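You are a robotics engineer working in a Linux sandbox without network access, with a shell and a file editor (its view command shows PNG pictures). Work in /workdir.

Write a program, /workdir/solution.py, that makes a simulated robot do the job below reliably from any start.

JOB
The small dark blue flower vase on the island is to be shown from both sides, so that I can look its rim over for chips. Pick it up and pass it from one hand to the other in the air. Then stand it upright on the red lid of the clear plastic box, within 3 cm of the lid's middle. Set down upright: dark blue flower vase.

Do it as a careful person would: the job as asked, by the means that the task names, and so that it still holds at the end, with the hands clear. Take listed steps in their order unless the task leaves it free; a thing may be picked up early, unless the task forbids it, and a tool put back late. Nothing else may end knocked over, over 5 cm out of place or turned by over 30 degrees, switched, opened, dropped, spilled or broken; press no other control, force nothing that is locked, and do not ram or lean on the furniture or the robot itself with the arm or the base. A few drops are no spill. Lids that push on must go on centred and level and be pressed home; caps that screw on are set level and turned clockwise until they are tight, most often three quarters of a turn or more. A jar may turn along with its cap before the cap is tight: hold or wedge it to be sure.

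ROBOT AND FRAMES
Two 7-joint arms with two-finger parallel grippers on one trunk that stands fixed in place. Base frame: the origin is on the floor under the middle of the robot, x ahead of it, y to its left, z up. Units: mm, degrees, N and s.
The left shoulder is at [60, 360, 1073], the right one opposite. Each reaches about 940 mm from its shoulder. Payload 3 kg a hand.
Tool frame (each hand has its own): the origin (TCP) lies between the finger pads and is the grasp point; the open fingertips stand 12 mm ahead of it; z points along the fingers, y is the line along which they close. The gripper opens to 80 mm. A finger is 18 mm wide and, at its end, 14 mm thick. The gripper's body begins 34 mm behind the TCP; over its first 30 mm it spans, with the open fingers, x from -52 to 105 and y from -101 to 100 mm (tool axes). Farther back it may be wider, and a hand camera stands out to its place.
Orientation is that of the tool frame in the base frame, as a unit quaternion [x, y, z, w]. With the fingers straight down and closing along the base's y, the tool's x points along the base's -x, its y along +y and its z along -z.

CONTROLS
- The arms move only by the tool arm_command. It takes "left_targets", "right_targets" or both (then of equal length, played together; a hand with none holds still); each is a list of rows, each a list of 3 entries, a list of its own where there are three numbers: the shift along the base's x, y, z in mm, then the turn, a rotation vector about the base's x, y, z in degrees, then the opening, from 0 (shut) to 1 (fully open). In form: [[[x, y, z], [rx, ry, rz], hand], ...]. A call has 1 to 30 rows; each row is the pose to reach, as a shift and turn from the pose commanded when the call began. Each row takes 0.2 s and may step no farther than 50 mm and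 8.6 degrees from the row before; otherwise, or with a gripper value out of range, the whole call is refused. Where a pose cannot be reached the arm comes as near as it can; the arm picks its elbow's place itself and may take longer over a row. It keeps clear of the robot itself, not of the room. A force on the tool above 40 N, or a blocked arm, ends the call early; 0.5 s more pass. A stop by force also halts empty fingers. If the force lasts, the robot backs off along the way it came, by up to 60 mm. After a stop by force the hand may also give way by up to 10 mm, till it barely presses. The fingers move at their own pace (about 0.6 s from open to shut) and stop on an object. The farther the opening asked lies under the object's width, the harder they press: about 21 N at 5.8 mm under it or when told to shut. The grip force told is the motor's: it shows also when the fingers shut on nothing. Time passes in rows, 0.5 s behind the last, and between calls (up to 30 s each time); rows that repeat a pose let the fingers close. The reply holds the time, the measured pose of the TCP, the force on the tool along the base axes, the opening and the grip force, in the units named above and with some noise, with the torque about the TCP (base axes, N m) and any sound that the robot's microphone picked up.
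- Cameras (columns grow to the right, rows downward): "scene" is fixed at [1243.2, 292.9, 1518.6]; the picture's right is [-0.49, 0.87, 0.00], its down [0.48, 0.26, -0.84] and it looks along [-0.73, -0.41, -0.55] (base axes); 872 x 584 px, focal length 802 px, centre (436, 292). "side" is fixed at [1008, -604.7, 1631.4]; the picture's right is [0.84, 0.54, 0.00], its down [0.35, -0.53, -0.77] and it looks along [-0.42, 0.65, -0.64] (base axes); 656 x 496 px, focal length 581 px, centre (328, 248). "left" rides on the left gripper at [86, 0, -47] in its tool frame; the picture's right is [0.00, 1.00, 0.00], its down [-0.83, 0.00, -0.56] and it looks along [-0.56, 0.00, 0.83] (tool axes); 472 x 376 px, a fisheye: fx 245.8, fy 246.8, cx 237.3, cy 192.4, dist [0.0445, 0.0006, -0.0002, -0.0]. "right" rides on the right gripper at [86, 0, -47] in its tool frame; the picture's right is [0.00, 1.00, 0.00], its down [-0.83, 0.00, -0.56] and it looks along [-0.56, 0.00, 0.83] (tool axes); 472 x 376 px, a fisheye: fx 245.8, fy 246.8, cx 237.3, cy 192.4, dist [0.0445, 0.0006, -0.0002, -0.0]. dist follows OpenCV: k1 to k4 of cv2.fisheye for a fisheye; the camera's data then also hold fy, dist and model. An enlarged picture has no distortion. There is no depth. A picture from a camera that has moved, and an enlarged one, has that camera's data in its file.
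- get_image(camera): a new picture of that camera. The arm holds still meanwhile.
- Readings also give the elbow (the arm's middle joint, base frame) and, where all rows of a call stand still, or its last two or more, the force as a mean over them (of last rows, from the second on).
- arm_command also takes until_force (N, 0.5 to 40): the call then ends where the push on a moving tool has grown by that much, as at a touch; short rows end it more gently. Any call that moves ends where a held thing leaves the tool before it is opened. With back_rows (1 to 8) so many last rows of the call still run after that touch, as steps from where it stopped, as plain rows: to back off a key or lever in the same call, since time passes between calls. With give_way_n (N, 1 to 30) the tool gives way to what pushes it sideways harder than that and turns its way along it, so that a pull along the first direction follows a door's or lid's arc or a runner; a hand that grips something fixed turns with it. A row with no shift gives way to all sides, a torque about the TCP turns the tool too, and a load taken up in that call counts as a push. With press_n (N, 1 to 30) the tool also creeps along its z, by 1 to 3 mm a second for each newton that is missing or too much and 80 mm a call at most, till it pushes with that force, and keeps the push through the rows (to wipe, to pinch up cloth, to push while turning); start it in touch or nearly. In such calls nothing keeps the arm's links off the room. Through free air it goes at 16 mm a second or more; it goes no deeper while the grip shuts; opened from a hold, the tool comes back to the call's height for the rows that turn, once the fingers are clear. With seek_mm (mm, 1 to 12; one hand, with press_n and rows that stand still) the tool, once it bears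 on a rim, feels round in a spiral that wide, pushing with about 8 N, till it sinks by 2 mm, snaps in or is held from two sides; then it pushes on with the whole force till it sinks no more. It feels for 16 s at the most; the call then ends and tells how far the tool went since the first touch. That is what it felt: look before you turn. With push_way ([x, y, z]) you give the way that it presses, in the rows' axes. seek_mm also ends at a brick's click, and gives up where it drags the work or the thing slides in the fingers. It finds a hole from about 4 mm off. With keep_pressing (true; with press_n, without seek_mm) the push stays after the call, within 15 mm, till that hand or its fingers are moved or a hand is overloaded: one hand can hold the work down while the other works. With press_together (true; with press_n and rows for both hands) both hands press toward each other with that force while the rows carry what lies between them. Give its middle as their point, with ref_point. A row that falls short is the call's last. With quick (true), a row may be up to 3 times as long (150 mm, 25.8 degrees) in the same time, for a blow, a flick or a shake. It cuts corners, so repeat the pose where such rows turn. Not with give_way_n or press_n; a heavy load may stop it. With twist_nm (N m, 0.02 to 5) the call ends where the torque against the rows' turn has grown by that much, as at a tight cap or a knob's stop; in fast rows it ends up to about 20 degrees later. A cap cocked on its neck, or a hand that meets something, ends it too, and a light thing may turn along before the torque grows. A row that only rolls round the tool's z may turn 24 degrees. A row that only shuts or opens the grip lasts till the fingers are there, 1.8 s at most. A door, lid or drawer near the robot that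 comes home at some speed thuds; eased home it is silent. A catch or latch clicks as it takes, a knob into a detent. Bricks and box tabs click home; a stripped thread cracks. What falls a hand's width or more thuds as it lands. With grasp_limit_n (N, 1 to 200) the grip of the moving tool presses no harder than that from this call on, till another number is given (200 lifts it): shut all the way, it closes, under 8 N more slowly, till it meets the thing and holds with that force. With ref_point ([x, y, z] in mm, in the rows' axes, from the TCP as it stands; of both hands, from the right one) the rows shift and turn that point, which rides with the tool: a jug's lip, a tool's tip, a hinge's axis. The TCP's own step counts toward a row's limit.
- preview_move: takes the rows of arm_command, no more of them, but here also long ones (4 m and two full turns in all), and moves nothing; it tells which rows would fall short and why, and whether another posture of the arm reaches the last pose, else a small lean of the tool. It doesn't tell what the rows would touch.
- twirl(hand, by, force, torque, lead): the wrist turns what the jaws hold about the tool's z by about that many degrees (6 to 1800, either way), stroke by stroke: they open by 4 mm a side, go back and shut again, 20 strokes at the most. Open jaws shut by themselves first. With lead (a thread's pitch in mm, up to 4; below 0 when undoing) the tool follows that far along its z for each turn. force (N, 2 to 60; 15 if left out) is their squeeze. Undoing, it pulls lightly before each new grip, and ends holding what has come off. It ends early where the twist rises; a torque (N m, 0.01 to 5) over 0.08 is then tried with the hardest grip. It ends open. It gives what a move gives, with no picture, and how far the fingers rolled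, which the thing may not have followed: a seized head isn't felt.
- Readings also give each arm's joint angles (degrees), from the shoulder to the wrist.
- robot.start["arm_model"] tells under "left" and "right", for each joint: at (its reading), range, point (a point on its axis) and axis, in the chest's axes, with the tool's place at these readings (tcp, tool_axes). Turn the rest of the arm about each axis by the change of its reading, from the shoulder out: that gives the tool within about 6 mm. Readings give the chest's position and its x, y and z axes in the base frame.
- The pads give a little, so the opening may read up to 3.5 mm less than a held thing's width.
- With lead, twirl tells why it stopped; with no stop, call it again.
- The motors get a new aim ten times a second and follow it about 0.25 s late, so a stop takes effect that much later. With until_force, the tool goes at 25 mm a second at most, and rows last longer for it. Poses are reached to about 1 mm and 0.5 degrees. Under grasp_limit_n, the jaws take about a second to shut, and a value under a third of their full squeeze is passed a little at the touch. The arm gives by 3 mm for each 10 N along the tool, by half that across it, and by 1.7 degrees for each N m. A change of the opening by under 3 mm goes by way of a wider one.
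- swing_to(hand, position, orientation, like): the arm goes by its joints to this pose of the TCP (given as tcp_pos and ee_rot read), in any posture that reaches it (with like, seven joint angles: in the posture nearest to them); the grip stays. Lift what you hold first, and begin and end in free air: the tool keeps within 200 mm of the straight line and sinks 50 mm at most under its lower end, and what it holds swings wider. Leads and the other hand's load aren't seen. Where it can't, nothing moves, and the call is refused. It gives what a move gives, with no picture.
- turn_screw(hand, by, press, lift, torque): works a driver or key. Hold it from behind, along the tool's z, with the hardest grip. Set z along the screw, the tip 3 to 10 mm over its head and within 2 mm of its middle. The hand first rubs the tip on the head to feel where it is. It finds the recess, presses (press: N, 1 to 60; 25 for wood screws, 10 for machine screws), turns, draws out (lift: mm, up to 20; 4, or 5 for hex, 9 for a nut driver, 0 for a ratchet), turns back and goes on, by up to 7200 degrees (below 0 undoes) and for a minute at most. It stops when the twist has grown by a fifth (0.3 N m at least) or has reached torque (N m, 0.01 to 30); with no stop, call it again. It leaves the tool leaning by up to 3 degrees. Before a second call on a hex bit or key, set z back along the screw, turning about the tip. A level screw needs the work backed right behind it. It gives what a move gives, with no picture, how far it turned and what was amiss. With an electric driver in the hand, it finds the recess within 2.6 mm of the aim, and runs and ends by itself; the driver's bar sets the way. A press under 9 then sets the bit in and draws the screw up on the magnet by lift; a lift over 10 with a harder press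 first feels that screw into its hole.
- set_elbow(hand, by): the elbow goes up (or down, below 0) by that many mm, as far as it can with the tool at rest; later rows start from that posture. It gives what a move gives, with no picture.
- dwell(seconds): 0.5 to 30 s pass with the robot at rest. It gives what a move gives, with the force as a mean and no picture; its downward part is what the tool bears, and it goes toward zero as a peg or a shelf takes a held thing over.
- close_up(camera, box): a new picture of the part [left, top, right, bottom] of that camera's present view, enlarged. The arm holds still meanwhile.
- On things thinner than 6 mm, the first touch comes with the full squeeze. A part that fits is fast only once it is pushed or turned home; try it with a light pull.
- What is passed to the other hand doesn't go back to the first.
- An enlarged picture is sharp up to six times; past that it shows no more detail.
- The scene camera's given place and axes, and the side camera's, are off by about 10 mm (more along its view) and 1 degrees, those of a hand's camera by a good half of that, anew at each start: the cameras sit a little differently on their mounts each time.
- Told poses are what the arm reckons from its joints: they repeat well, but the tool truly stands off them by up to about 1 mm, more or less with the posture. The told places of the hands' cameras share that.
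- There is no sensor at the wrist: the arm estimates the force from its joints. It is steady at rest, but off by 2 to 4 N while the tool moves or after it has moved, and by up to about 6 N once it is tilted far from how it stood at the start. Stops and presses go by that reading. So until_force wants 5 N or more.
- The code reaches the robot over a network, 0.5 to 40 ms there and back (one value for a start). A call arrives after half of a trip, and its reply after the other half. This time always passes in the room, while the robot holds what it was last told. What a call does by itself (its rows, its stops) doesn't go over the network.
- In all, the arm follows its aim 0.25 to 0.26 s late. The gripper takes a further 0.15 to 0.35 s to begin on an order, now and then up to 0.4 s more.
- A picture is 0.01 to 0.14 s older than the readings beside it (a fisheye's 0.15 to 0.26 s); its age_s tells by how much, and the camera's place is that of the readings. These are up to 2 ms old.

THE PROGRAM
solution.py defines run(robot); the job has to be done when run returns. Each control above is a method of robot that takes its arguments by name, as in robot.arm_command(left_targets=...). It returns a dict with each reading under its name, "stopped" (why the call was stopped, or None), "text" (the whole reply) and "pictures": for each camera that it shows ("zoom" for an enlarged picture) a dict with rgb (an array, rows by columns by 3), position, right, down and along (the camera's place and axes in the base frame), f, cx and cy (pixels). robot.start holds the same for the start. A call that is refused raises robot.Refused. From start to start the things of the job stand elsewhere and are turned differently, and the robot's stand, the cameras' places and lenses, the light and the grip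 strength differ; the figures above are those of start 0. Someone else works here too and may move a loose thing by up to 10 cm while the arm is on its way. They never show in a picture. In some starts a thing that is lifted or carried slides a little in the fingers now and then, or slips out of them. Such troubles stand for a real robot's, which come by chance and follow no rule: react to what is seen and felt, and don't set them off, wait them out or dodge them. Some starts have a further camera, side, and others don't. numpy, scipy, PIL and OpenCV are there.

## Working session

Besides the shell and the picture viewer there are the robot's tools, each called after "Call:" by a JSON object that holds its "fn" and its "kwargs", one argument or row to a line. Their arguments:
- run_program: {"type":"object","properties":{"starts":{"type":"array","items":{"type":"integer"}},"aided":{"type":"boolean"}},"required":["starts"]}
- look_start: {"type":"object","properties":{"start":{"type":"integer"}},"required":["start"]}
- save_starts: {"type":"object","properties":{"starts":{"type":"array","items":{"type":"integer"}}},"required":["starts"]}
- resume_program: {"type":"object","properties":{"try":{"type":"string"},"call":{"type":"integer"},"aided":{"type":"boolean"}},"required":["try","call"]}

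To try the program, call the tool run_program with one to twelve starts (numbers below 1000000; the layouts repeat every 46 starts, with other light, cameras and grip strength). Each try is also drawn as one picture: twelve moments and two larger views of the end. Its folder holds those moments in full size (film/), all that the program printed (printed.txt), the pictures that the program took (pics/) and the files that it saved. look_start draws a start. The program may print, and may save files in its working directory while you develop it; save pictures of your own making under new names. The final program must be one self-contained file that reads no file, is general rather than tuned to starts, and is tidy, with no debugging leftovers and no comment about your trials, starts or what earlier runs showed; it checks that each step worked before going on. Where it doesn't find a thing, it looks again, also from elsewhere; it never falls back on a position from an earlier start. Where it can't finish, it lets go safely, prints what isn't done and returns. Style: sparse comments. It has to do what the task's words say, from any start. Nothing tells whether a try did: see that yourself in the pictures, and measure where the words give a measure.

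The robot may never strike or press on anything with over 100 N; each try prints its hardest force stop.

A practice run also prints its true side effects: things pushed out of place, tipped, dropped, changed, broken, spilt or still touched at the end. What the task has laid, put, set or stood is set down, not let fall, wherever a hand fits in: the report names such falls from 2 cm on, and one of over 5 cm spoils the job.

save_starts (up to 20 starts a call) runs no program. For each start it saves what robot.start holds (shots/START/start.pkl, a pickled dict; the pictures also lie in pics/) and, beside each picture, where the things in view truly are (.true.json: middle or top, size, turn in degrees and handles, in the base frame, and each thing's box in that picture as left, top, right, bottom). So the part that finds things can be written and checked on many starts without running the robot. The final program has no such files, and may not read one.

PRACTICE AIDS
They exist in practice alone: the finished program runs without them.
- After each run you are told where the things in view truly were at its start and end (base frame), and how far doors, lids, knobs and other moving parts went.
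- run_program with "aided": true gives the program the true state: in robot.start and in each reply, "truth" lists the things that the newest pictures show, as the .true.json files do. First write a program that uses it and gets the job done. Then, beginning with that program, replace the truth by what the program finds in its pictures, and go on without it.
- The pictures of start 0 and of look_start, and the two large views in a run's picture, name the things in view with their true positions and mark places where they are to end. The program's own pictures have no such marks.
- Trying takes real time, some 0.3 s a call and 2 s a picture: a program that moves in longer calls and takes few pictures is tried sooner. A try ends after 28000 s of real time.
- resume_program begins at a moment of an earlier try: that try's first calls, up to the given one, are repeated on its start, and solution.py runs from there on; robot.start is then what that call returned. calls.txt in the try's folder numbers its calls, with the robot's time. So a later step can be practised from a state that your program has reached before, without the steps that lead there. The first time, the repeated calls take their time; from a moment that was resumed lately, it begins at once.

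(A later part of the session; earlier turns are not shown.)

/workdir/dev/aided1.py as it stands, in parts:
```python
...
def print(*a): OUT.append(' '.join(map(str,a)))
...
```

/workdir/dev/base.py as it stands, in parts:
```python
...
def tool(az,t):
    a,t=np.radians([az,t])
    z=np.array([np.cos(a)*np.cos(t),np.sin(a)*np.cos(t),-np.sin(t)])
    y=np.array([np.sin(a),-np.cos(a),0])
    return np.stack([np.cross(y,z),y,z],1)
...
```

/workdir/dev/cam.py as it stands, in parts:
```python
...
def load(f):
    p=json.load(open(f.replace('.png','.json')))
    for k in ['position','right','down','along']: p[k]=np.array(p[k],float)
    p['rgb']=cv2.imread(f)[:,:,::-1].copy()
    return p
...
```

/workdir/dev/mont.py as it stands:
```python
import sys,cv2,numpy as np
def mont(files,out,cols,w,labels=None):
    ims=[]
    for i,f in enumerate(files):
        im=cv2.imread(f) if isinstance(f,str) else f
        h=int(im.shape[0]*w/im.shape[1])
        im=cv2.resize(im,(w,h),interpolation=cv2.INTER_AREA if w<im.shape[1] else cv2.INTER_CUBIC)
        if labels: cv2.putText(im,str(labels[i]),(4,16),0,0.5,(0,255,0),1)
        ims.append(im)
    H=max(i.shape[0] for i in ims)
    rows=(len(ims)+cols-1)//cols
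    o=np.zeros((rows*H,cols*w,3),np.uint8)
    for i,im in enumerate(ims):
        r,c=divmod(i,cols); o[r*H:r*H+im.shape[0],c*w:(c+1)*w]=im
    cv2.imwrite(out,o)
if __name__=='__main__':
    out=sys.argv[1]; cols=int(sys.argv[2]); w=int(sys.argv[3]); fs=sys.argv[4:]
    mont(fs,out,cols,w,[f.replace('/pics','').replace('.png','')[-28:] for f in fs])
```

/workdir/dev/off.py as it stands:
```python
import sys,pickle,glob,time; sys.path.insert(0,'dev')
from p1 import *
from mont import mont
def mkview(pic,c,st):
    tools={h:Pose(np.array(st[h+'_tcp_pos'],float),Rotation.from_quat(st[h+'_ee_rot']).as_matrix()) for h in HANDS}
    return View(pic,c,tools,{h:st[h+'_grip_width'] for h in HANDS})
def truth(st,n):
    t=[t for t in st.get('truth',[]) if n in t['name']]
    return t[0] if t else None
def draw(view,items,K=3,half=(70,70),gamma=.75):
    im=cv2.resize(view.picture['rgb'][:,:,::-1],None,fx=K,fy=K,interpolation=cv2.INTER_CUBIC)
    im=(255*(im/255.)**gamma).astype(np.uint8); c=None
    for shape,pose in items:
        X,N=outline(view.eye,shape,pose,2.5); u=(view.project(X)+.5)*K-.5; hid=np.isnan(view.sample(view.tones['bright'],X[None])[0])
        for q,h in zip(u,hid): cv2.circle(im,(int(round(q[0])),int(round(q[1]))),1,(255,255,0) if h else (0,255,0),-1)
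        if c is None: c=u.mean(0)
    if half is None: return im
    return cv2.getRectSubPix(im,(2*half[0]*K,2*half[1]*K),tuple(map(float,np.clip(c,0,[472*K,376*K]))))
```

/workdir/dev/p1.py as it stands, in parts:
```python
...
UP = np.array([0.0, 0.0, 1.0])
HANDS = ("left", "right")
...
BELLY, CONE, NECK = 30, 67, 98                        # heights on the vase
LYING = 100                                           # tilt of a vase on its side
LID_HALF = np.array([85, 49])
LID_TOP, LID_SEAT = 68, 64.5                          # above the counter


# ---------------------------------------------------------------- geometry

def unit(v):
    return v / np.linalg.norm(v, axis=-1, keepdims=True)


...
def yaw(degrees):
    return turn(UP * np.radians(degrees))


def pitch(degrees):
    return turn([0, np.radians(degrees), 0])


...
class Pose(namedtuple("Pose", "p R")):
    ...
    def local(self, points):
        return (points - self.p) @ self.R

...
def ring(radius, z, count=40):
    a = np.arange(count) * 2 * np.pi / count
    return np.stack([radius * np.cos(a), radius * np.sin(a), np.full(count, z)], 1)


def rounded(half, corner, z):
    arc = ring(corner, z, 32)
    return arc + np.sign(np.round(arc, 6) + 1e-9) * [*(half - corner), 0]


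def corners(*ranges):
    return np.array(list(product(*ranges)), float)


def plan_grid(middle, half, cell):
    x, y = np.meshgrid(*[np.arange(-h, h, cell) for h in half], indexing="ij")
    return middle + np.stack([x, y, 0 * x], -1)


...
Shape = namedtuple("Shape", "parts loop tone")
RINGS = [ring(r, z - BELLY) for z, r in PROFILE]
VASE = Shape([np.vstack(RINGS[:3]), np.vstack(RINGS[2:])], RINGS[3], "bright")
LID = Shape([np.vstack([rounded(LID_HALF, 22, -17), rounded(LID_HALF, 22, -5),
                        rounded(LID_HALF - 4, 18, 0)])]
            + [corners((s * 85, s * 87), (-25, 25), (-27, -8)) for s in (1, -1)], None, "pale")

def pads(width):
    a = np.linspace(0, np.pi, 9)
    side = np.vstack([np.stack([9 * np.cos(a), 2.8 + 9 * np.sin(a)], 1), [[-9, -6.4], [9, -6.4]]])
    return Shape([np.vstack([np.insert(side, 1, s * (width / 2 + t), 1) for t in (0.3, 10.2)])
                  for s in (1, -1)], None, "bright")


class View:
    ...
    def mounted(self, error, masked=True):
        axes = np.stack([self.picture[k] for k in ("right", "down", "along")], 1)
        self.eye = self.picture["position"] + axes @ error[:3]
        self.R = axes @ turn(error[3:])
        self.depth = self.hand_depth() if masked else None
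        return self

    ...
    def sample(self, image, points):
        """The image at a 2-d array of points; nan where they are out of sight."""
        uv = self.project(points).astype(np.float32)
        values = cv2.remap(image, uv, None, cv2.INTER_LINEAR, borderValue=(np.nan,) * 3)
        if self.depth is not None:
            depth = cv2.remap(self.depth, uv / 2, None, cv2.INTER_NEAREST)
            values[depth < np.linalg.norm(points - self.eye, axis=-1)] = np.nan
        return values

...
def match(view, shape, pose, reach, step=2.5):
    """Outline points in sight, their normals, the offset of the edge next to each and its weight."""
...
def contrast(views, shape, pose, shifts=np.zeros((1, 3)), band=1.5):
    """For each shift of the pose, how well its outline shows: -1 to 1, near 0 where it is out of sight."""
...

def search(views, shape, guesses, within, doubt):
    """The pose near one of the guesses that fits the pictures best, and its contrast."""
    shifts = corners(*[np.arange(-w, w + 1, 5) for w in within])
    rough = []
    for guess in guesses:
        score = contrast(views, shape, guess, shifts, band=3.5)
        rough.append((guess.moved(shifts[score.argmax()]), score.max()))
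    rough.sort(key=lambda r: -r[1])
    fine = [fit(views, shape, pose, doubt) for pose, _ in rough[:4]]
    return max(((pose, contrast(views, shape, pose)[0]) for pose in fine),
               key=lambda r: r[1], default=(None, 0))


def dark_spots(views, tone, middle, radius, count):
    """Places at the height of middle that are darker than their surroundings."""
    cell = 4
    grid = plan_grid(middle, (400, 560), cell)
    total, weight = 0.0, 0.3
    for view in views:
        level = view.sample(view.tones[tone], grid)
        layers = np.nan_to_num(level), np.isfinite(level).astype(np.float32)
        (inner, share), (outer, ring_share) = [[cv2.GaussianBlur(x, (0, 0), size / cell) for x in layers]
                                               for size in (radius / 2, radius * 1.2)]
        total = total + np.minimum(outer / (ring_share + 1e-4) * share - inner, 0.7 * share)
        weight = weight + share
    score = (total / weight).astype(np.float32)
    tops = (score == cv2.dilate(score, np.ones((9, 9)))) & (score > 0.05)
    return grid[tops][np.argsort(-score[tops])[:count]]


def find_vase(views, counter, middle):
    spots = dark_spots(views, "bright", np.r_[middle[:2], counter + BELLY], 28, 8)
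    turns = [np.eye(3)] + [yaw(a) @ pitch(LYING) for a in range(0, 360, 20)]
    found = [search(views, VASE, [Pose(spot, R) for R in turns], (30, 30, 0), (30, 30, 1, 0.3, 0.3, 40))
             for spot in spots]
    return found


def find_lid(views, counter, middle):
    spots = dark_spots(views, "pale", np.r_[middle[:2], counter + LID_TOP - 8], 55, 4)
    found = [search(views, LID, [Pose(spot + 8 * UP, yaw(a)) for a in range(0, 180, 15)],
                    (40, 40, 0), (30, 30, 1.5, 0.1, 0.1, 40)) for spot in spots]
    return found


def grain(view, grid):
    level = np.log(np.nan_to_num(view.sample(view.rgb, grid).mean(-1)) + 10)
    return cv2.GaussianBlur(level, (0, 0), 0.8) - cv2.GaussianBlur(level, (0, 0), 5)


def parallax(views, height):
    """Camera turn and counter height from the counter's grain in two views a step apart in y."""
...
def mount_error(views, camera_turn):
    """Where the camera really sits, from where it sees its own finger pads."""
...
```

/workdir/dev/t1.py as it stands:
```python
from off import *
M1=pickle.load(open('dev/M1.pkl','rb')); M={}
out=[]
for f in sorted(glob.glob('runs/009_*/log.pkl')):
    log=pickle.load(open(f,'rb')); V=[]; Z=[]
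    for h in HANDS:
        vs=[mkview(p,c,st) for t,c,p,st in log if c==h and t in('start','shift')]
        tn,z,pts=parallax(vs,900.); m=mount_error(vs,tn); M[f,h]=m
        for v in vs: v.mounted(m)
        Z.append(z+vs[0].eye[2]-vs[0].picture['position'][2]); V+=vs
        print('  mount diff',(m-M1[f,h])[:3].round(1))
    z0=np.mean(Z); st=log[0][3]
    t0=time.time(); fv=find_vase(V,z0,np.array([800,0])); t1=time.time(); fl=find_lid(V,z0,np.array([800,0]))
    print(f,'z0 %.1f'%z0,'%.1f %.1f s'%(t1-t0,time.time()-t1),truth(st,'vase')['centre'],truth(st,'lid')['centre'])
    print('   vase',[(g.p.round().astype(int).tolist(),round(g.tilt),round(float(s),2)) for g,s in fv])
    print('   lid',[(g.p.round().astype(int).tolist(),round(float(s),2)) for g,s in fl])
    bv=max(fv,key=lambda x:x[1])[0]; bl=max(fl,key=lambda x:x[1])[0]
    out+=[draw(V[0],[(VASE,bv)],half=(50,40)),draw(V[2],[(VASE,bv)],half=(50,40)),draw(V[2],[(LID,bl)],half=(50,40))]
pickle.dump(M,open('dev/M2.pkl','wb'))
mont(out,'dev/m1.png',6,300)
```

```bash
cd /workdir; python3 - <<'E'
s=open('dev/p1.py').read()
a=s.index('def dark_spots('); b=s.index('def find_vase(')
s=s[:a]+'''def dark_spots(views, tone, middle, radius, count):
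    """Places at the height of middle that are darker than most of what is round them."""
    cell = 4
    grid = plan_grid(middle, (400, 560), cell)
    total, weight = 0.0, 0.3
    for view in views:
        level = view.sample(view.tones[tone], grid)
        level, share = [cv2.GaussianBlur(x, (0, 0), 10 / cell)
                        for x in (np.nan_to_num(level), np.isfinite(level).astype(np.float32))]
        level = np.where(share > 0.3, level / (share + 1e-6), np.nan)
        steps = np.round(ring(radius / cell, 0, 8)[:, :2]).astype(int)
        rises = np.sort([np.roll(level, step, (0, 1)) - level for step in steps], 0)[1:4].mean(0)
        seen = share * np.isfinite(rises)
        total, weight = total + np.minimum(np.nan_to_num(rises), 0.7) * seen, weight + seen
    score = cv2.GaussianBlur((total / weight).astype(np.float32), (0, 0), 2)
    tops = (score == cv2.dilate(score, np.ones((13, 13)))) & (score > 0.1)
    return grid[tops][np.argsort(-score[tops])[:count]]


'''+s[b:]
s=s.replace('counter + BELLY], 28, 8)','counter + BELLY], 60, 5)').replace('LID_TOP - 8], 55, 4)','LID_TOP - 8], 120, 3)')
open('dev/p1.py','w').write(s)
E
python3 dev/t1.py | grep -v mount
cat > dev/t2.py <<'E'
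from off import *
M=pickle.load(open('dev/M2.pkl','rb')); rs=np.random.RandomState(0)
out=[]
for f in sorted(glob.glob('runs/009_*/log.pkl')):
    log=pickle.load(open(f,'rb'))
    for h in HANDS:
        line=[]
        for t,c,p,st in log:
            if c!=h or t in('start','shift') or not truth(st,'vase'): continue
            v=mkview(p,c,st).mounted(M[f,h]); tr=np.array([*truth(st,'vase')['centre'][:2],944.])
            g,s=search([v],VASE,[Pose(tr+[*rs.uniform(-15,15,2),1],np.eye(3))],(25,25,0),(30,30,1.5,.3,.3,1))
            e=g.p-tr; R=v.tool.R
            line.append('%s %.1f %.1f %.1f (%.2f)'%(t,e@R[:,1],e[:2]@unit(R[:2,2]),e[2],s))
            if t=='look' and truth(st,'lid'):
                tl=np.array([*truth(st,'lid')['centre'][:2],982.])
                g,s=search([v],LID,[Pose(tl+[*rs.uniform(-15,15,2),1],yaw(90))],(25,25,0),(30,30,1.5,.1,.1,20))
                line.append('LID %s (%.2f)'%((g.p-tl).round(),s))
        if line: print(f[9:16],h,' | '.join(line))
E
python3 dev/t2.py
```

```text
runs/009_start11/log.pkl z0 915.6 3.1 2.4 s [762.0, 50.0, 972.0] [722.0, -200.0, 973.0]
   vase [([761, 50, 946], 0, 0.87), ([1052, -543, 946], 100, 0.19), ([983, -92, 946], 100, 0.3), ([602, -517, 946], 100, 0.27), ([837, 193, 946], 100, 0.22)]
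   lid [([722, -197, 984], 0.77), ([723, -203, 983], 0.73), ([924, 560, 984], 0.4)]
runs/009_start12/log.pkl z0 915.0 2.5 2.1 s [860.0, 164.0, 972.0] [820.0, -86.0, 973.0]
   vase [([905, -555, 945], 0, 0.16), ([1000, 122, 945], 100, 0.29), ([856, 163, 945], 0, 0.83), ([1119, -563, 945], 0, 0.24), ([1089, -565, 945], 0, 0.26)]
   lid [([816, -85, 983], 0.82), ([995, 558, 983], 0.26), ([1214, -373, 983], 0.22)]
runs/009_start17/log.pkl z0 916.1 3.3 2.5 s [717.0, 50.0, 972.0] [677.0, -200.0, 973.0]
   vase [([714, 49, 946], 0, 0.83), ([1225, 497, 946], 100, 0.61), ([1158, -523, 946], 100, 0.34), ([1098, -108, 946], 100, 0.36), ([1162, -323, 946], 100, 0.39)]
   lid [([675, -203, 985], 0.83), ([675, -202, 985], 0.85), ([888, 562, 984], 0.35)]
runs/009_start18/log.pkl z0 914.5 4.6 2.2 s [810.0, 34.0, 972.0] [770.0, -216.0, 973.0]
   vase [([705, -549, 944], 100, 0.28), ([875, 17, 944], 100, 0.21), ([808, 32, 944], 0, 0.82), ([952, -575, 944], 100, 0.37), ([917, 138, 944], 100, 0.2)]
   lid [([767, -219, 983], 0.84), ([1161, -159, 982], 0.17), ([1182, 10, 982], 0.2)]
runs/009_start2/log.pkl z0 913.8 3.4 2.4 s [860.0, -10.0, 972.0] [820.0, -260.0, 973.0]
   vase [([771, -576, 944], 100, 0.43), ([1151, -570, 944], 100, 0.37), ([886, -597, 944], 100, 0.47), ([1020, -569, 944], 100, 0.5), ([945, -46, 944], 100, 0.33)]
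   lid [([815, -260, 982], 0.8), ([1007, 565, 982], 0.27), ([483, 523, 982], 0.02)]
runs/009_start24/log.pkl z0 916.5 2.5 2.0 s [810.0, 4.0, 972.0] [770.0, -246.0, 973.0]
   vase [([805, 4, 946], 0, 0.79), ([699, -594, 947], 100, 0.23), ([836, -570, 947], 100, 0.15), ([1047, -545, 947], 100, 0.22), ([813, -545, 947], 100, 0.14)]
   lid [([764, -248, 985], 0.81), ([935, 548, 985], 0.28), ([1164, -389, 985], 0.22)]
runs/009_start26/log.pkl z0 913.6 2.4 2.4 s [810.0, 69.0, 972.0] [770.0, -181.0, 973.0]
   vase [([808, 69, 944], 0, 0.88), ([1213, -407, 944], 100, 0.35), ([712, -180, 944], 100, 0.41), ([1128, -565, 944], 100, 0.24), ([1152, -273, 944], 100, 0.34)]
   lid [([770, -185, 981], 0.71), ([770, -178, 982], 0.76), ([958, 590, 982], 0.24)]
runs/009_start28/log.pkl z0 915.4 2.7 2.2 s [750.0, 150.0, 972.0] [710.0, -100.0, 973.0]
   vase [([987, -578, 945], 100, 0.6), ([718, -584, 945], 100, 0.45), ([1180, -577, 945], 100, 0.33), ([860, -555, 945], 100, 0.29), ([747, 149, 946], 0, 0.8)]
   lid [([708, -97, 984], 0.79), ([708, -97, 984], 0.79), ([708, -105, 984], 0.73)]
runs/009_start29/log.pkl z0 914.1 2.7 2.1 s [810.0, 55.0, 972.0] [770.0, -195.0, 973.0]
   vase [([1216, -291, 944], 100, 0.35), ([1212, -393, 944], 100, 0.36), ([601, -587, 944], 100, 0.28), ([807, 56, 944], 0, 0.74), ([891, 35, 944], 100, 0.26)]
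   lid [([770, -194, 982], 0.81), ([933, 601, 982], 0.34), ([1171, -398, 982], 0.22)]
runs/009_start4/log.pkl z0 914.9 2.4 2.0 s [813.0, 100.0, 972.0] [773.0, -150.0, 973.0]
   vase [([748, -547, 945], 100, 0.26), ([809, 99, 945], 0, 0.81), ([1118, -573, 945], 100, 0.32), ([922, 70, 945], 100, 0.23), ([846, -527, 945], 100, 0.18)]
   lid [([769, -148, 983], 0.86), ([769, -148, 983], 0.86), ([1023, 540, 983], 0.38)]
runs/009_start6/log.pkl z0 916.3 2.4 2.1 s [810.0, 184.0, 972.0] [770.0, -66.0, 973.0]
   vase [([807, 183, 946], 0, 0.85), ([983, -569, 946], 100, 0.54), ([723, -572, 946], 100, 0.43), ([1132, -529, 946], 100, 0.4), ([1158, 465, 946], 100, 0.34)]
   lid [([769, -66, 984], 0.81), ([974, 592, 984], 0.29), ([1178, 61, 984], 0.17)]
runs/009_start8/log.pkl z0 914.5 2.7 2.3 s [860.0, 175.0, 972.0] [820.0, -75.0, 973.0]
   vase [([926, 159, 945], 100, 0.31), ([859, 173, 944], 0, 0.87), ([1173, -527, 945], 100, 0.28), ([1186, -537, 945], 100, 0.27), ([1102, -545, 945], 100, 0.28)]
   lid [([819, -75, 983], 0.8), ([1027, 557, 983], 0.31), ([1205, -389, 983], 0.22)]
start11 left look -1.5 -0.0 0.9 (0.69) | LID [ 1. -4.  1.] (0.77) | pre -1.7 -0.2 0.9 (0.65) | pre2 -1.6 -0.2 0.7 (0.70) | in -1.4 -1.9 1.0 (0.56) | top -1.6 -0.9 1.0 (0.52)
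start11 right look 0.3 -0.4 0.9 (0.70) | LID [-38. -37.   1.] (0.00) | pre 0.7 -0.2 1.0 (0.65) | pre2 0.9 -0.1 0.8 (0.70) | in 0.4 -1.4 1.1 (0.58) | top 0.9 0.5 1.0 (0.51)
start12 left look -0.3 -0.8 0.9 (0.69) | LID [ 0. -4.  1.] (0.70) | pre -0.1 -0.7 0.9 (0.62) | pre2 -0.0 -0.3 0.8 (0.64) | in 0.1 -1.3 1.0 (0.58) | top -0.9 1.0 0.9 (0.51)
start17 left look 1.3 0.6 0.9 (0.65) | LID [-1. -5.  1.] (0.76) | pre 1.3 -0.1 0.8 (0.62) | pre2 1.4 0.5 0.8 (0.64) | in 1.3 -1.3 0.9 (0.55) | top 0.8 0.3 0.9 (0.42)
start17 right look -1.0 -0.8 0.9 (0.63) | LID [-23. -27.   1.] (0.00) | pre -0.8 -1.5 0.9 (0.58) | pre2 -0.9 -2.0 0.8 (0.56) | in -0.6 -2.4 0.9 (0.62) | top -1.0 -0.2 0.9 (0.48)
start18 left look 0.4 -0.5 0.9 (0.62) | LID [-6. -3.  1.] (0.61) | pre 0.6 -1.9 0.9 (0.57) | pre2 1.1 -1.6 0.6 (0.63) | in 1.3 -3.0 0.7 (0.55) | top 0.1 -0.4 0.9 (0.51)
start18 right look -2.5 -0.9 0.9 (0.62) | LID [27.  1.  1.] (0.00) | pre -1.6 0.1 1.0 (0.60) | pre2 -1.1 -2.5 0.8 (0.56) | in -1.1 -2.2 0.7 (0.55) | top -1.4 -0.1 0.9 (0.42)
start2/ left look -0.7 1.7 1.0 (0.56) | LID [ 1. -6.  1.] (0.75) | pre -1.2 1.6 1.0 (0.59) | pre2 -0.8 -0.4 1.0 (0.52) | in -3.2 1.5 0.9 (0.56) | top -2.0 1.0 1.1 (0.60)
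start24 left look -0.6 0.9 1.0 (0.68) | LID [ 1. -4.  1.] (0.71) | pre 0.2 -0.0 0.9 (0.59) | pre2 0.7 -0.4 0.9 (0.62) | in 1.0 -1.3 1.1 (0.58) | top -0.1 2.2 1.0 (0.47)
start24 right look -1.2 -0.5 0.9 (0.64) | LID [18. 10.  1.] (0.00) | pre -0.5 -1.6 0.9 (0.59) | pre2 -0.3 -1.6 0.7 (0.60) | in 0.1 -3.0 0.8 (0.55) | top 1.1 -2.1 1.0 (0.34)
start26 left look -1.2 0.3 0.9 (0.68) | LID [ 2. -6.  1.] (0.77) | pre -1.1 -2.3 1.0 (0.51) | pre2 -1.2 -2.6 0.8 (0.63) | in -1.3 -3.4 0.8 (0.62) | top -1.3 -1.4 1.0 (0.47)
start26 right look -1.3 -1.3 0.9 (0.60) | LID [-12.  -4.   1.] (0.29) | pre -0.6 -0.3 0.8 (0.61) | pre2 -0.4 -0.2 0.7 (0.65) | in -0.1 -1.2 0.8 (0.58) | top 0.1 0.4 0.9 (0.52)
start28 left look 0.7 2.7 1.0 (0.70) | LID [-1. -7.  1.] (0.76) | pre 1.0 2.6 1.0 (0.62) | pre2 1.0 2.3 1.0 (0.64) | in 1.4 0.3 1.2 (0.58) | top 0.7 2.0 0.9 (0.46)
start28 right look -1.0 -3.4 1.0 (0.66) | LID [-28. -38.   1.] (0.00) | pre -0.6 -3.7 0.9 (0.62) | pre2 -0.5 -3.1 0.8 (0.63) | in -0.4 -4.1 0.9 (0.66) | top -3.3 -1.9 1.0 (0.30)
start29 left look 0.3 0.4 0.9 (0.61) | LID [-4. -5.  1.] (0.61) | pre 0.8 0.5 0.9 (0.58) | pre2 0.9 -1.0 0.7 (0.58) | in 1.0 -2.1 0.7 (0.54) | top 0.1 1.3 0.9 (0.40)
start29 right look -1.3 -0.9 1.0 (0.56) | LID [27. 12.  1.] (-0.00) | pre -1.3 -4.2 0.9 (0.48) | pre2 -1.0 -1.7 0.9 (0.54) | in -1.2 -3.1 0.7 (0.50) | top -1.4 -2.6 1.0 (0.27)
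start4/ left look -2.8 -0.9 0.9 (0.71) | LID [-2. -1.  1.] (0.69) | pre -1.9 -0.5 0.9 (0.66) | pre2 -1.8 -0.7 0.8 (0.67) | in -1.2 -2.4 0.9 (0.55) | top -1.0 -1.2 1.0 (0.40)
start4/ right look 0.9 2.2 1.0 (0.65) | LID [-20. -26.   1.] (0.00) | pre 1.1 2.0 1.0 (0.60) | pre2 1.2 1.1 1.0 (0.62) | in 1.0 -0.9 1.2 (0.54) | top 1.5 1.2 1.0 (0.44)
start6/ left look 0.0 -1.6 0.9 (0.68) | LID [-1. -3.  1.] (0.69) | pre -0.2 -2.9 0.8 (0.61) | pre2 -0.2 -1.9 0.6 (0.65) | in -0.2 -3.2 0.7 (0.58) | top -1.0 0.2 0.9 (0.54)
start8/ left look 0.5 -0.6 0.9 (0.70) | LID [-1. -3.  1.] (0.72) | pre 1.0 -0.3 0.9 (0.62) | pre2 1.3 -0.2 0.7 (0.65) | in 1.2 -1.7 0.8 (0.56) | top 0.5 0.4 0.9 (0.47)
```

```bash
cd /workdir; cat > dev/t3.py <<'E'
from off import *
M=pickle.load(open('dev/M2.pkl','rb'))
out=[]
for f in sorted(glob.glob('runs/009_*/log.pkl'))[:3]:
    log=pickle.load(open(f,'rb'))
    for t,c,p,st in log:
        if (t,c) in [('start','right'),('look','left'),('in','left')] and truth(st,'lid'):
            v=mkview(p,c,st).mounted(M[f,c]); tl=np.array([*truth(st,'lid')['centre'][:2],982.])
            out.append(draw(v,[(LID,Pose(tl,yaw(90)))],K=5,half=(60,50)))
mont(out,'dev/m1.png',3,600)
E
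python3 dev/t3.py
```

```text
(no output)
```

View /workdir/dev/m1.png

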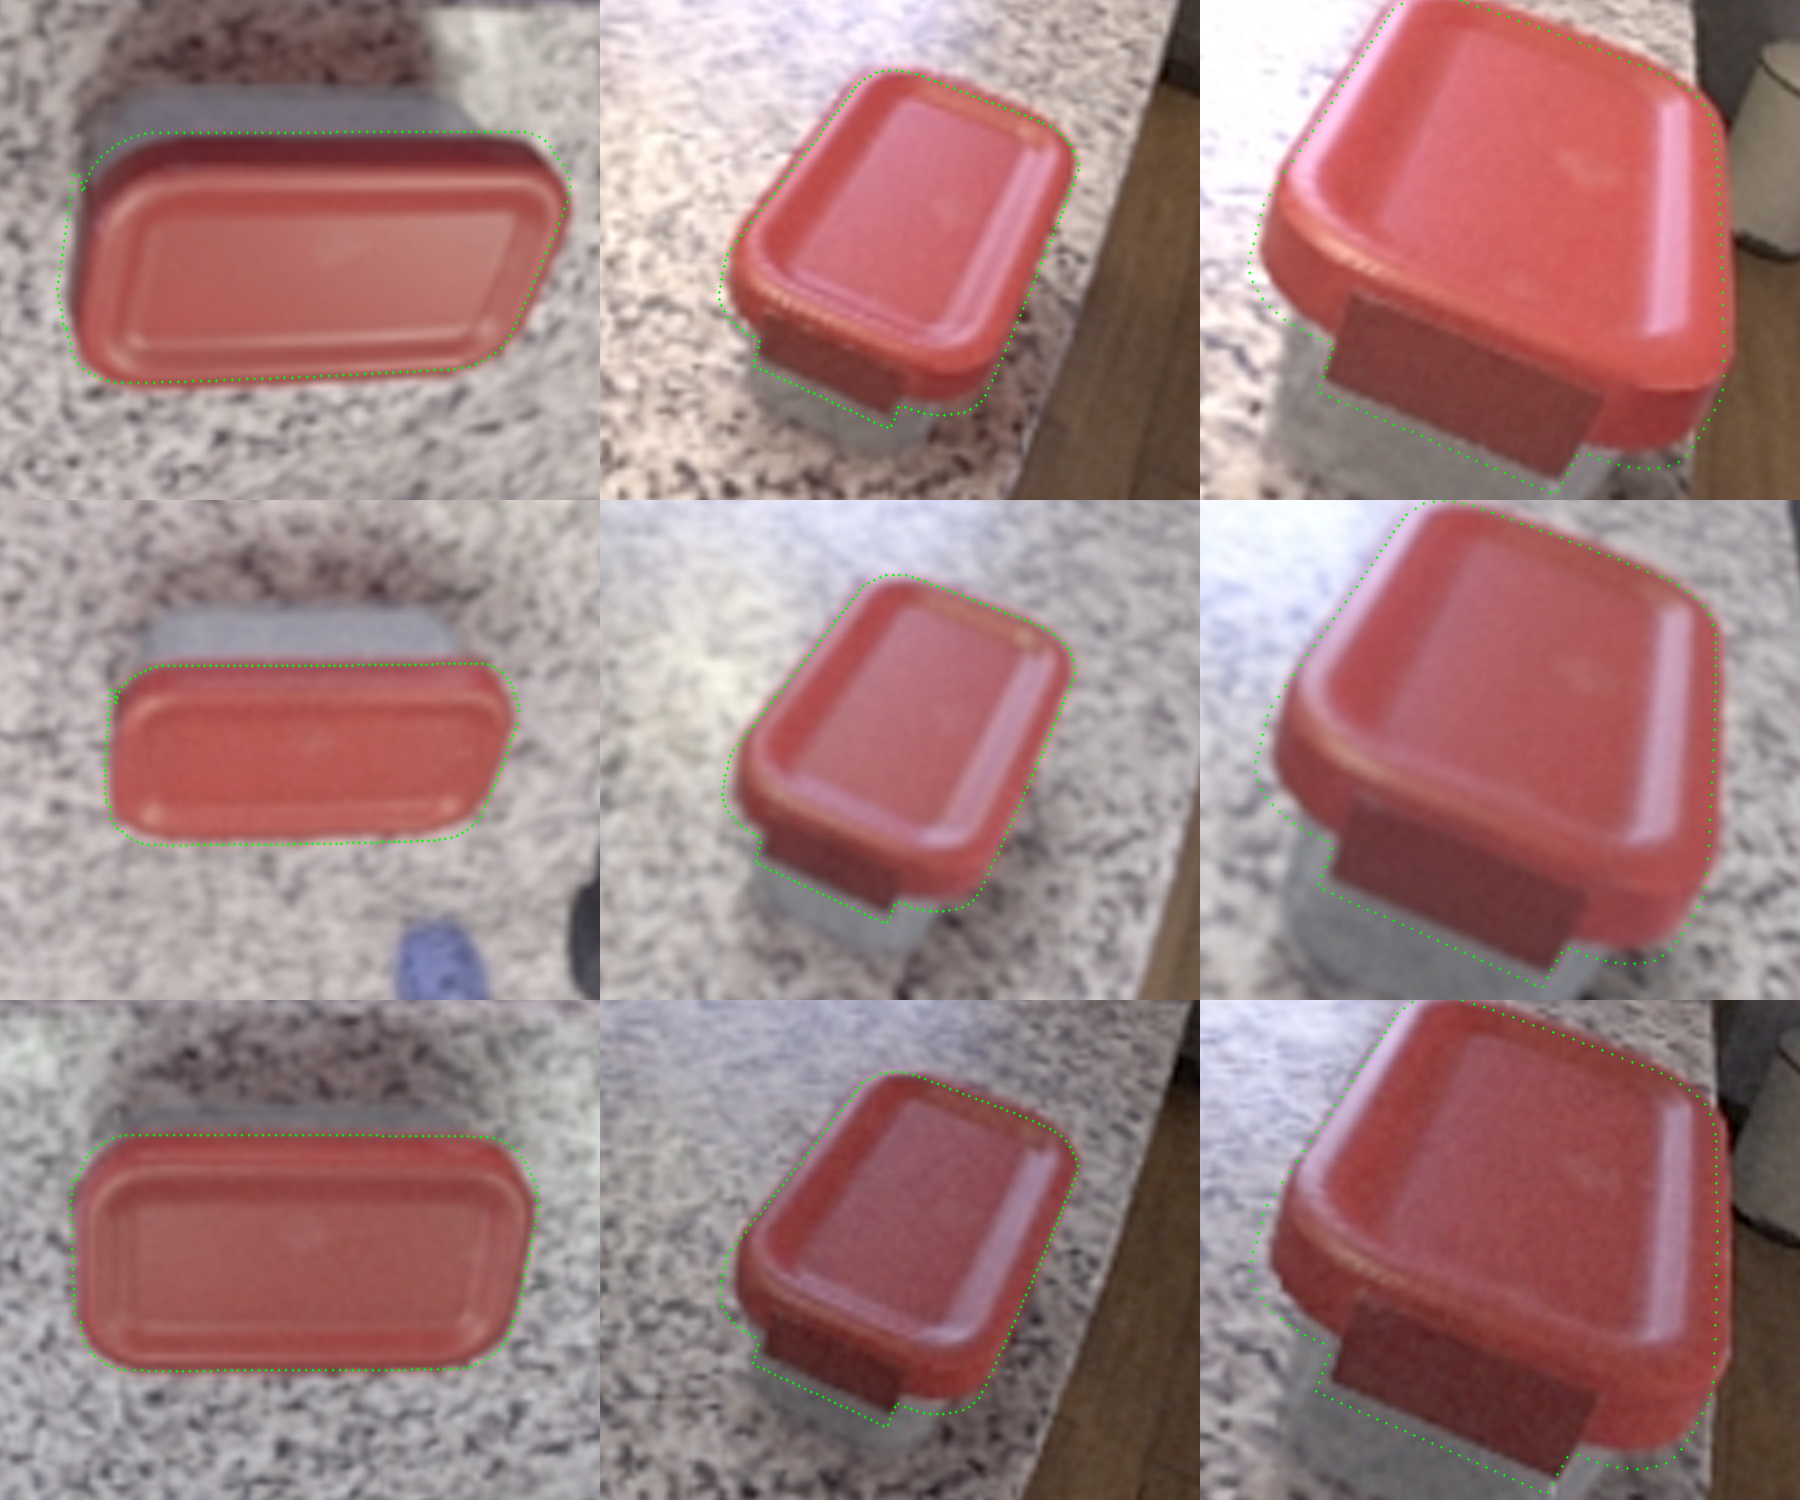

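```bash
cd /workdir; cat > dev/t4.py <<'E'
from off import *
from scipy.optimize import least_squares
M=pickle.load(open('dev/M2.pkl','rb'))
D=[]
for f in sorted(glob.glob('runs/009_*/log.pkl')):
    log=pickle.load(open(f,'rb'))
    for t,c,p,st in log:
        if (t,c) in [('start','right'),('start','left'),('look','left'),('in','left'),('top','left')] and truth(st,'lid'):
            D.append((mkview(p,c,st).mounted(M[f,c]),Pose(np.array([*truth(st,'lid')['centre'][:2],982.]),yaw(90))))
def mk(x):
    H=x[:2]
    return Shape([np.vstack([rounded(H,x[2],x[3]),rounded(H,x[2],x[4]),rounded(H-3,x[2]-3,x[8])])]+[corners((s*(x[5]-1),s*x[5]),(-x[6],x[6]),(x[7],-8)) for s in(1,-1)],None,'pale')
x=np.array([82,49,25,-17,-4,85,24,-25,0.])
def cost(x):
    S=mk(x); return np.mean([np.mean(np.minimum(abs(match(v,S,P,4)[2]),3)) for v,P in D])
best=cost(x)
for it in range(3):
    for i in range(8):
        for d in (1,-1):
            while True:
                y=x.copy(); y[i]+=d; c=cost(y)
                if c<best: best,x=c,y
                else: break
    print(x,best)
E
python3 dev/t4.py
```

```text
[ 82.  50.  28. -17.   0.  84.  25. -25.   0.] 1.4362603949227086
[ 82.  49.  27. -17.   1.  84.  25. -25.   0.] 1.4097436127573082
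[ 82.  49.  28. -18.   1.  84.  25. -25.   0.] 1.3979926444936042
```

```bash
cd /workdir; python3 - <<'E'
s=open('dev/p1.py').read()
a=s.index('LID = Shape('); b=s.index('def pads(')
s=s[:a]+'''LID = Shape([np.vstack([rounded(LID_HALF, 27, z) for z in (-17, 0)])]
            + [corners((s * 82, s * 84), (-25, 25), (-25, -8)) for s in (1, -1)], None, "pale")


'''+s[b:]
s=s.replace('LID_HALF = np.array([85, 49])','LID_HALF = np.array([82, 49])')
open('dev/p1.py','w').write(s)
E
cat > dev/t5.py <<'E'
from off import *
M=pickle.load(open('dev/M2.pkl','rb'))
out=[]
for f in sorted(glob.glob('runs/009_*/log.pkl')):
    log=pickle.load(open(f,'rb')); grid=plan_grid(np.array([800,0,915.]),(440,600),4); free=np.zeros(grid.shape[:2],bool)
    for h in HANDS:
        vs=[mkview(p,c,st) for t,c,p,st in log if c==h and t in('start','shift')]
        tn,z,pts=parallax(vs,900.)
        for v in vs: v.mounted(M[f,h])
        for v in vs:
            img=np.log(cv2.GaussianBlur(v.rgb,(0,0),2.5)+8)
            ref=np.nanmedian(vs[0].sample(np.log(cv2.GaussianBlur(vs[0].rgb,(0,0),2.5)+8),pts[None])[0],0)
            d=v.sample(img,grid)-ref
            free|=(d.mean(-1)>-0.4)&(np.ptp(d,axis=-1)<0.2)
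    im=cv2.cvtColor(free.astype(np.uint8)*255,cv2.COLOR_GRAY2BGR)
    out.append(im)
mont(out,'dev/m1.png',4,450)
E
python3 dev/t5.py
```

```text
(no output)
```

View /workdir/dev/m1.png

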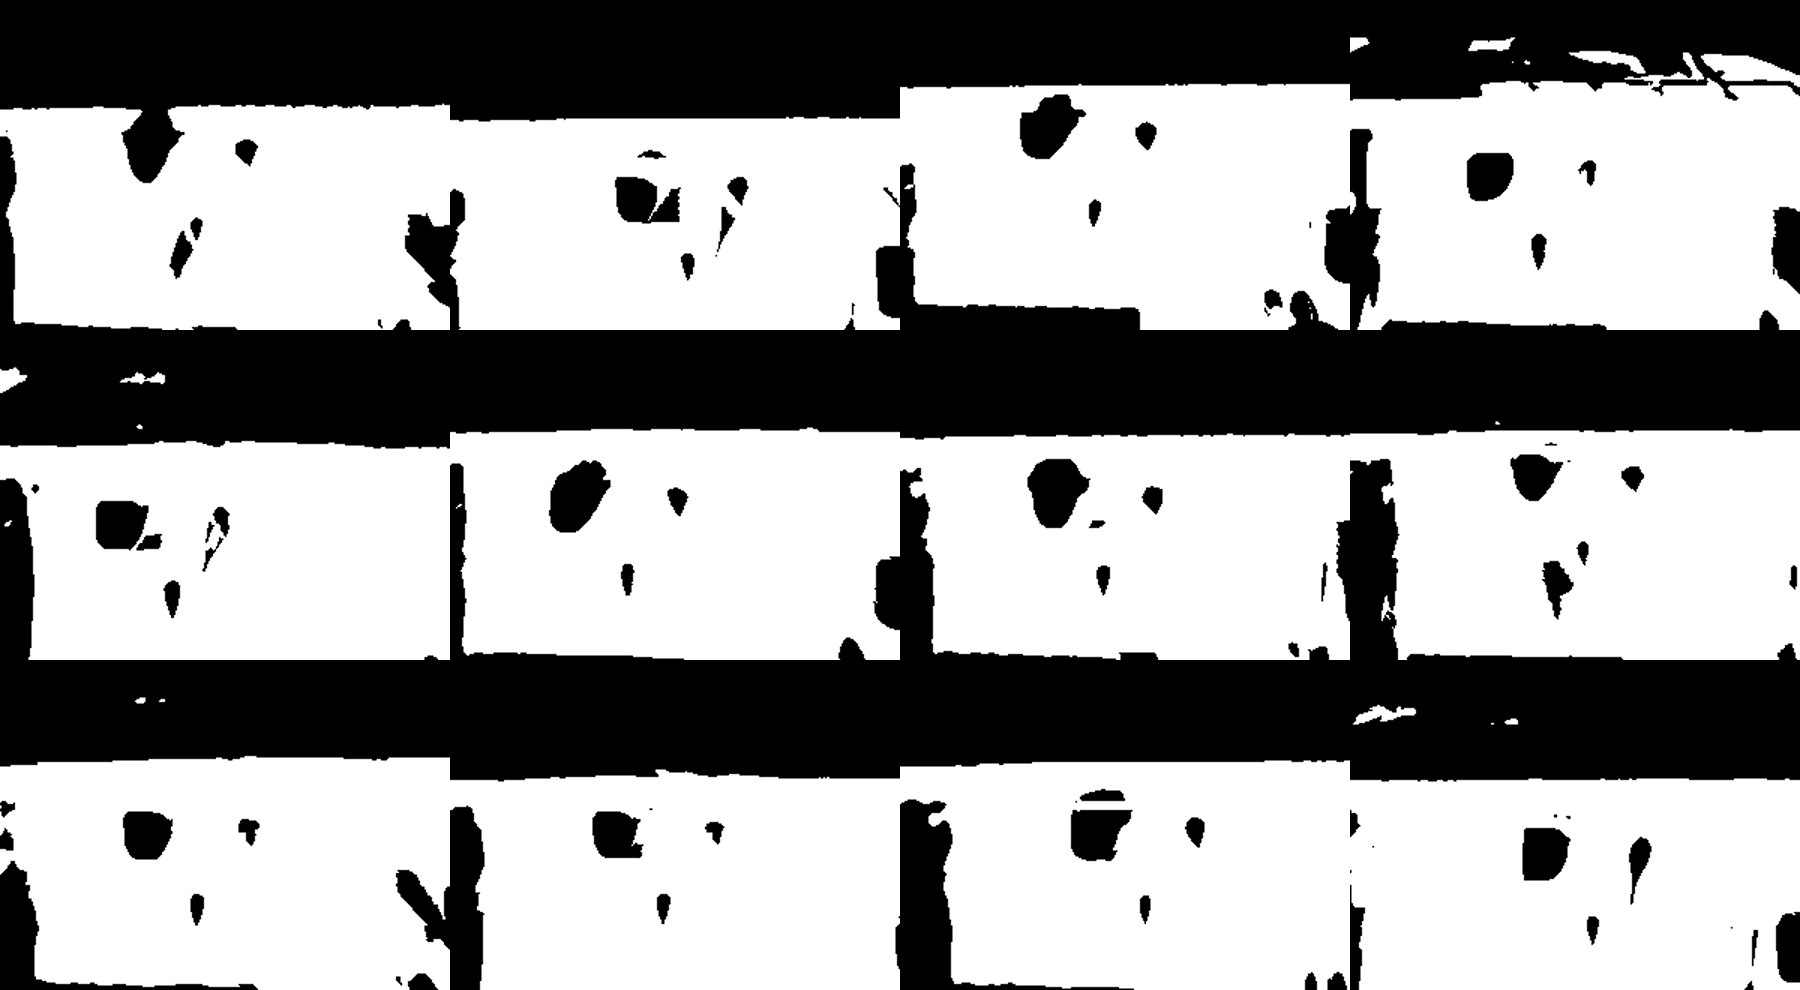

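```bash
cd /workdir; python3 - <<'E'
s=open('dev/p1.py').read()
a=s.index('def dark_spots('); b=s.index('def grain(')
s=s[:a]+s[b:]
s+='''

class Counter:
    """A plan of the counter top: its extent, the box and whatever else stands on it."""
    CELL = 4

    def __init__(self, height, bare_points):
        self.height, self.bare_points = height, bare_points
        self.grid = plan_grid(np.array([800, 0, height]), (440, 680), self.CELL)
        self.ever_bare = np.zeros(self.grid.shape[:2], bool)
        self.lid = self.to_edge = self.to_thing = None

    def cells(self, points):
        return np.round((points - self.grid[0, 0])[..., :2] / self.CELL).astype(np.int32)

    def at(self, layer, points):
        i = np.clip(self.cells(points), 0, np.array(layer.shape) - 1)
        return layer[i[..., 0], i[..., 1]]

    def distance(self, free):
        return cv2.distanceTransform(np.pad(free, 1).astype(np.uint8), cv2.DIST_L2, 5)[1:-1, 1:-1] * self.CELL

    def bare(self, view):
        """Where the view shows the counter's own colour and grain, and where it shows anything."""
        level = view.tones["bright"]
        fine = abs(cv2.GaussianBlur(level, (0, 0), 0.8) - cv2.GaussianBlur(level, (0, 0), 2.5))
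        layers = np.dstack([np.log(cv2.GaussianBlur(view.rgb, (0, 0), 2.5) + 8),
                            np.log(cv2.GaussianBlur(fine, (0, 0), 3) + 1e-3)])
        d = view.sample(layers, self.grid) - np.nanmedian(view.sample(layers, self.bare_points[None])[0], 0)
        colour = d[..., :3]
        return ((colour.mean(-1) > -0.8) & (np.ptp(colour, axis=-1) < 0.3) & (d[..., 3] > -0.9),
                np.isfinite(d[..., 0]))

    def chart_extent(self, views):
        for view in views:
            self.ever_bare |= self.bare(view)[0]
        solid = cv2.morphologyEx(self.ever_bare.astype(np.uint8), cv2.MORPH_OPEN, np.ones((9, 9)))
        self.to_edge = self.distance(cv2.morphologyEx(solid, cv2.MORPH_CLOSE, np.ones((3, 75))))

    def chart_things(self, views, vase):
        box = self.lid(corners((-84, 84), (-49, 49), (-LID_TOP, 0)))
        bare, odd = False, False
        for view in views:
            known = np.zeros(self.ever_bare.shape, np.uint8)
            for points in (box, vase(np.vstack(RINGS))):
                rays = points - view.eye
                cells = self.cells(view.eye + rays * (self.height - view.eye[2]) / rays[:, 2:])
                cv2.fillConvexPoly(known, cv2.convexHull(cells[:, ::-1].copy()), 1)
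            empty, seen = self.bare(view)
            bare, odd = bare | empty, odd | (seen & (cv2.dilate(known, np.ones((9, 9))) == 0))
        things = (odd & ~bare & (self.to_edge > 30)).astype(np.uint8)
        self.to_thing = self.distance(cv2.morphologyEx(things, cv2.MORPH_OPEN, np.ones((5, 5))) == 0)

    def dark_spots(self, views, tone, height, radius, count):
        """Places that high over the counter that are darker than most of what is round them."""
        grid = self.grid + height * UP
        total, weight = 0.0, 0.3
        for view in views:
            level = view.sample(view.tones[tone], grid)
            layers = np.nan_to_num(level), np.isfinite(level).astype(np.float32)
            (inner, share), (outer, wide) = [[cv2.GaussianBlur(x, (0, 0), size / self.CELL) for x in layers]
                                             for size in (radius / 2, radius * 1.2)]
            total = total + np.minimum(outer / (wide + 1e-4) * share - inner, 0.7 * share)
            weight = weight + share
        score = (total / weight * (self.to_edge > 12)).astype(np.float32)
        tops = (score == cv2.dilate(score, np.ones((11, 11)))) & (score > 0.05)
        return grid[tops][np.argsort(-score[tops])[:count]]

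    def find_lid(self, views):
        spots = self.dark_spots(views, "pale", LID_TOP - 8, 55, 3)
        return best(search(views, LID, [Pose(spot + 8 * UP, yaw(a)) for a in range(0, 180, 15)],
                           (40, 40, 0), LID_DOUBT) for spot in spots)

    def find_vase(self, views):
        spots = list(self.dark_spots(views, "bright", BELLY, 28, 6))
        spots += [self.lid(np.array([x, 0, LID_SEAT - LID_TOP + BELLY])) for x in (-40, 40)]
        turns = [np.eye(3)] + [yaw(a) @ pitch(LYING) for a in range(0, 360, 20)]
        return best(search(views, VASE, [Pose(spot, R) for R in turns], (40, 40, 0), VASE_DOUBT)
                    for spot in spots)

    def to_box(self, points):
        d = self.lid.local(points)
        d = np.concatenate([abs(d[..., :2]) - [84, 49], d[..., 2:]], -1)
        return np.linalg.norm(np.maximum(d, 0), axis=-1) + np.minimum(d.max(-1), 0)

    def clearance(self, points):
        above = points[:, 2] - self.height
        things = np.maximum(self.at(self.to_thing, points) - 15, above - THING_HEIGHT)
        return min(above.min(), things.min(), self.to_box(points).min())

    def support(self, point):
        """The height of what lies under the point."""
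        on_lid = (abs(self.lid.local(point)[:2]) < LID_HALF).all()
        return self.lid.p[2] - LID_TOP + LID_SEAT if on_lid else self.height
'''
s=s.replace('''    return max(((pose, contrast(views, shape, pose)[0]) for pose in fine),
               key=lambda r: r[1], default=(None, 0))
''','''    return best((pose, contrast(views, shape, pose)[0]) for pose in fine)
''')
s=s.replace('''def search(views''','''def best(scored):
    return max(scored, key=lambda pair: pair[1], default=(None, 0))


def search(views''')
s=s.replace('''LID_TOP, LID_SEAT = 68, 64.5                          # above the counter
''','''LID_TOP, LID_SEAT = 68, 64.5                          # above the counter
THING_HEIGHT = 90                                     # allowed for other things on the counter
VASE_DOUBT = (30, 30, 1, 0.3, 0.3, 40)
LID_DOUBT = (30, 30, 1.5, 0.1, 0.1, 40)
''')
s=s.replace("borderValue=(np.nan,) * 3","borderValue=(np.nan,) * 4")
open('dev/p1.py','w').write(s)
E
cat > dev/t1.py <<'E'
from off import *
out=[]
for f in sorted(glob.glob('runs/009_*/log.pkl')):
    log=pickle.load(open(f,'rb')); V=[]; Z=[]; P=[]
    for h in HANDS:
        vs=[mkview(p,c,st) for t,c,p,st in log if c==h and t in('start','shift')]
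        tn,z,pts=parallax(vs,900.); m=mount_error(vs,tn)
        for v in vs: v.mounted(m)
        Z.append(z+vs[0].eye[2]-vs[0].picture['position'][2]); V+=vs; P.append(pts)
    z0=np.mean(Z); st=log[0][3]; P=np.vstack(P); P[:,2]=z0
    t0=time.time(); C=Counter(z0,P); C.chart_extent(V); C.lid,sl=C.find_lid(V); t1=time.time(); v,sv=C.find_vase(V); t2=time.time(); C.chart_things(V,v)
    print(f,'z0 %.1f'%z0,'%.1f %.1f s'%(t1-t0,t2-t1),(v.p-truth(st,'vase')['centre']+[0,0,28]).round(),round(v.tilt),round(sv,2),(C.lid.p-truth(st,'lid')['centre']-[0,0,9]).round(),round(sl,2))
    im=np.dstack([C.ever_bare*120,np.minimum(C.to_edge,20)*6,(C.to_thing==0)*255]).astype(np.uint8)
    for q in C.dark_spots(V,'bright',30,28,6): cv2.circle(im,tuple(int(x) for x in C.cells(q)[::-1]),2,(255,255,255),-1)
    out.append(im)
mont(out,'dev/m1.png',4,450)
E
python3 dev/t1.py
```

```text
runs/009_start11/log.pkl z0 915.6 2.4 5.1 s [-1.  1.  2.] 0 0.87 [-0.  1.  1.] 0.86
runs/009_start12/log.pkl z0 915.0 2.1 5.5 s [-4. -1.  1.] 0 0.83 [-4. -1.  1.] 0.85
runs/009_start17/log.pkl z0 916.1 1.9 4.7 s [-3. -1.  2.] 0 0.83 [-2. -0.  2.] 0.9
runs/009_start18/log.pkl z0 914.5 2.1 4.1 s [462. 506.   0.] 100 0.58 [-4. -2. -0.] 0.88
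runs/009_start2/log.pkl z0 913.8 2.2 4.9 s [-5. -1. -0.] 0 0.8 [-6. -1. -0.] 0.83
runs/009_start24/log.pkl z0 916.5 2.6 5.5 s [-6. -1.  2.] 0 0.81 [-6. -0.  2.] 0.86
runs/009_start26/log.pkl z0 913.6 2.1 5.9 s [-2. -1. -0.] 0 0.88 [-1.  1. -1.] 0.82
runs/009_start28/log.pkl z0 915.4 2.4 5.5 s [-3. -1.  2.] 0 0.8 [-2. -1.  1.] 0.89
runs/009_start29/log.pkl z0 914.1 2.1 5.1 s [ 295. -682.    0.] 100 0.52 [-2. -0. -0.] 0.85
runs/009_start4/log.pkl z0 914.9 2.0 5.3 s [-4. -1.  1.] 0 0.81 [-6.  0.  0.] 0.91
runs/009_start6/log.pkl z0 916.3 2.3 5.6 s [-3. -2.  2.] 0 0.86 [-3. -1.  2.] 0.86
runs/009_start8/log.pkl z0 914.5 2.3 6.3 s [-1. -2.  0.] 0 0.87 [-2. -1.  1.] 0.87
```

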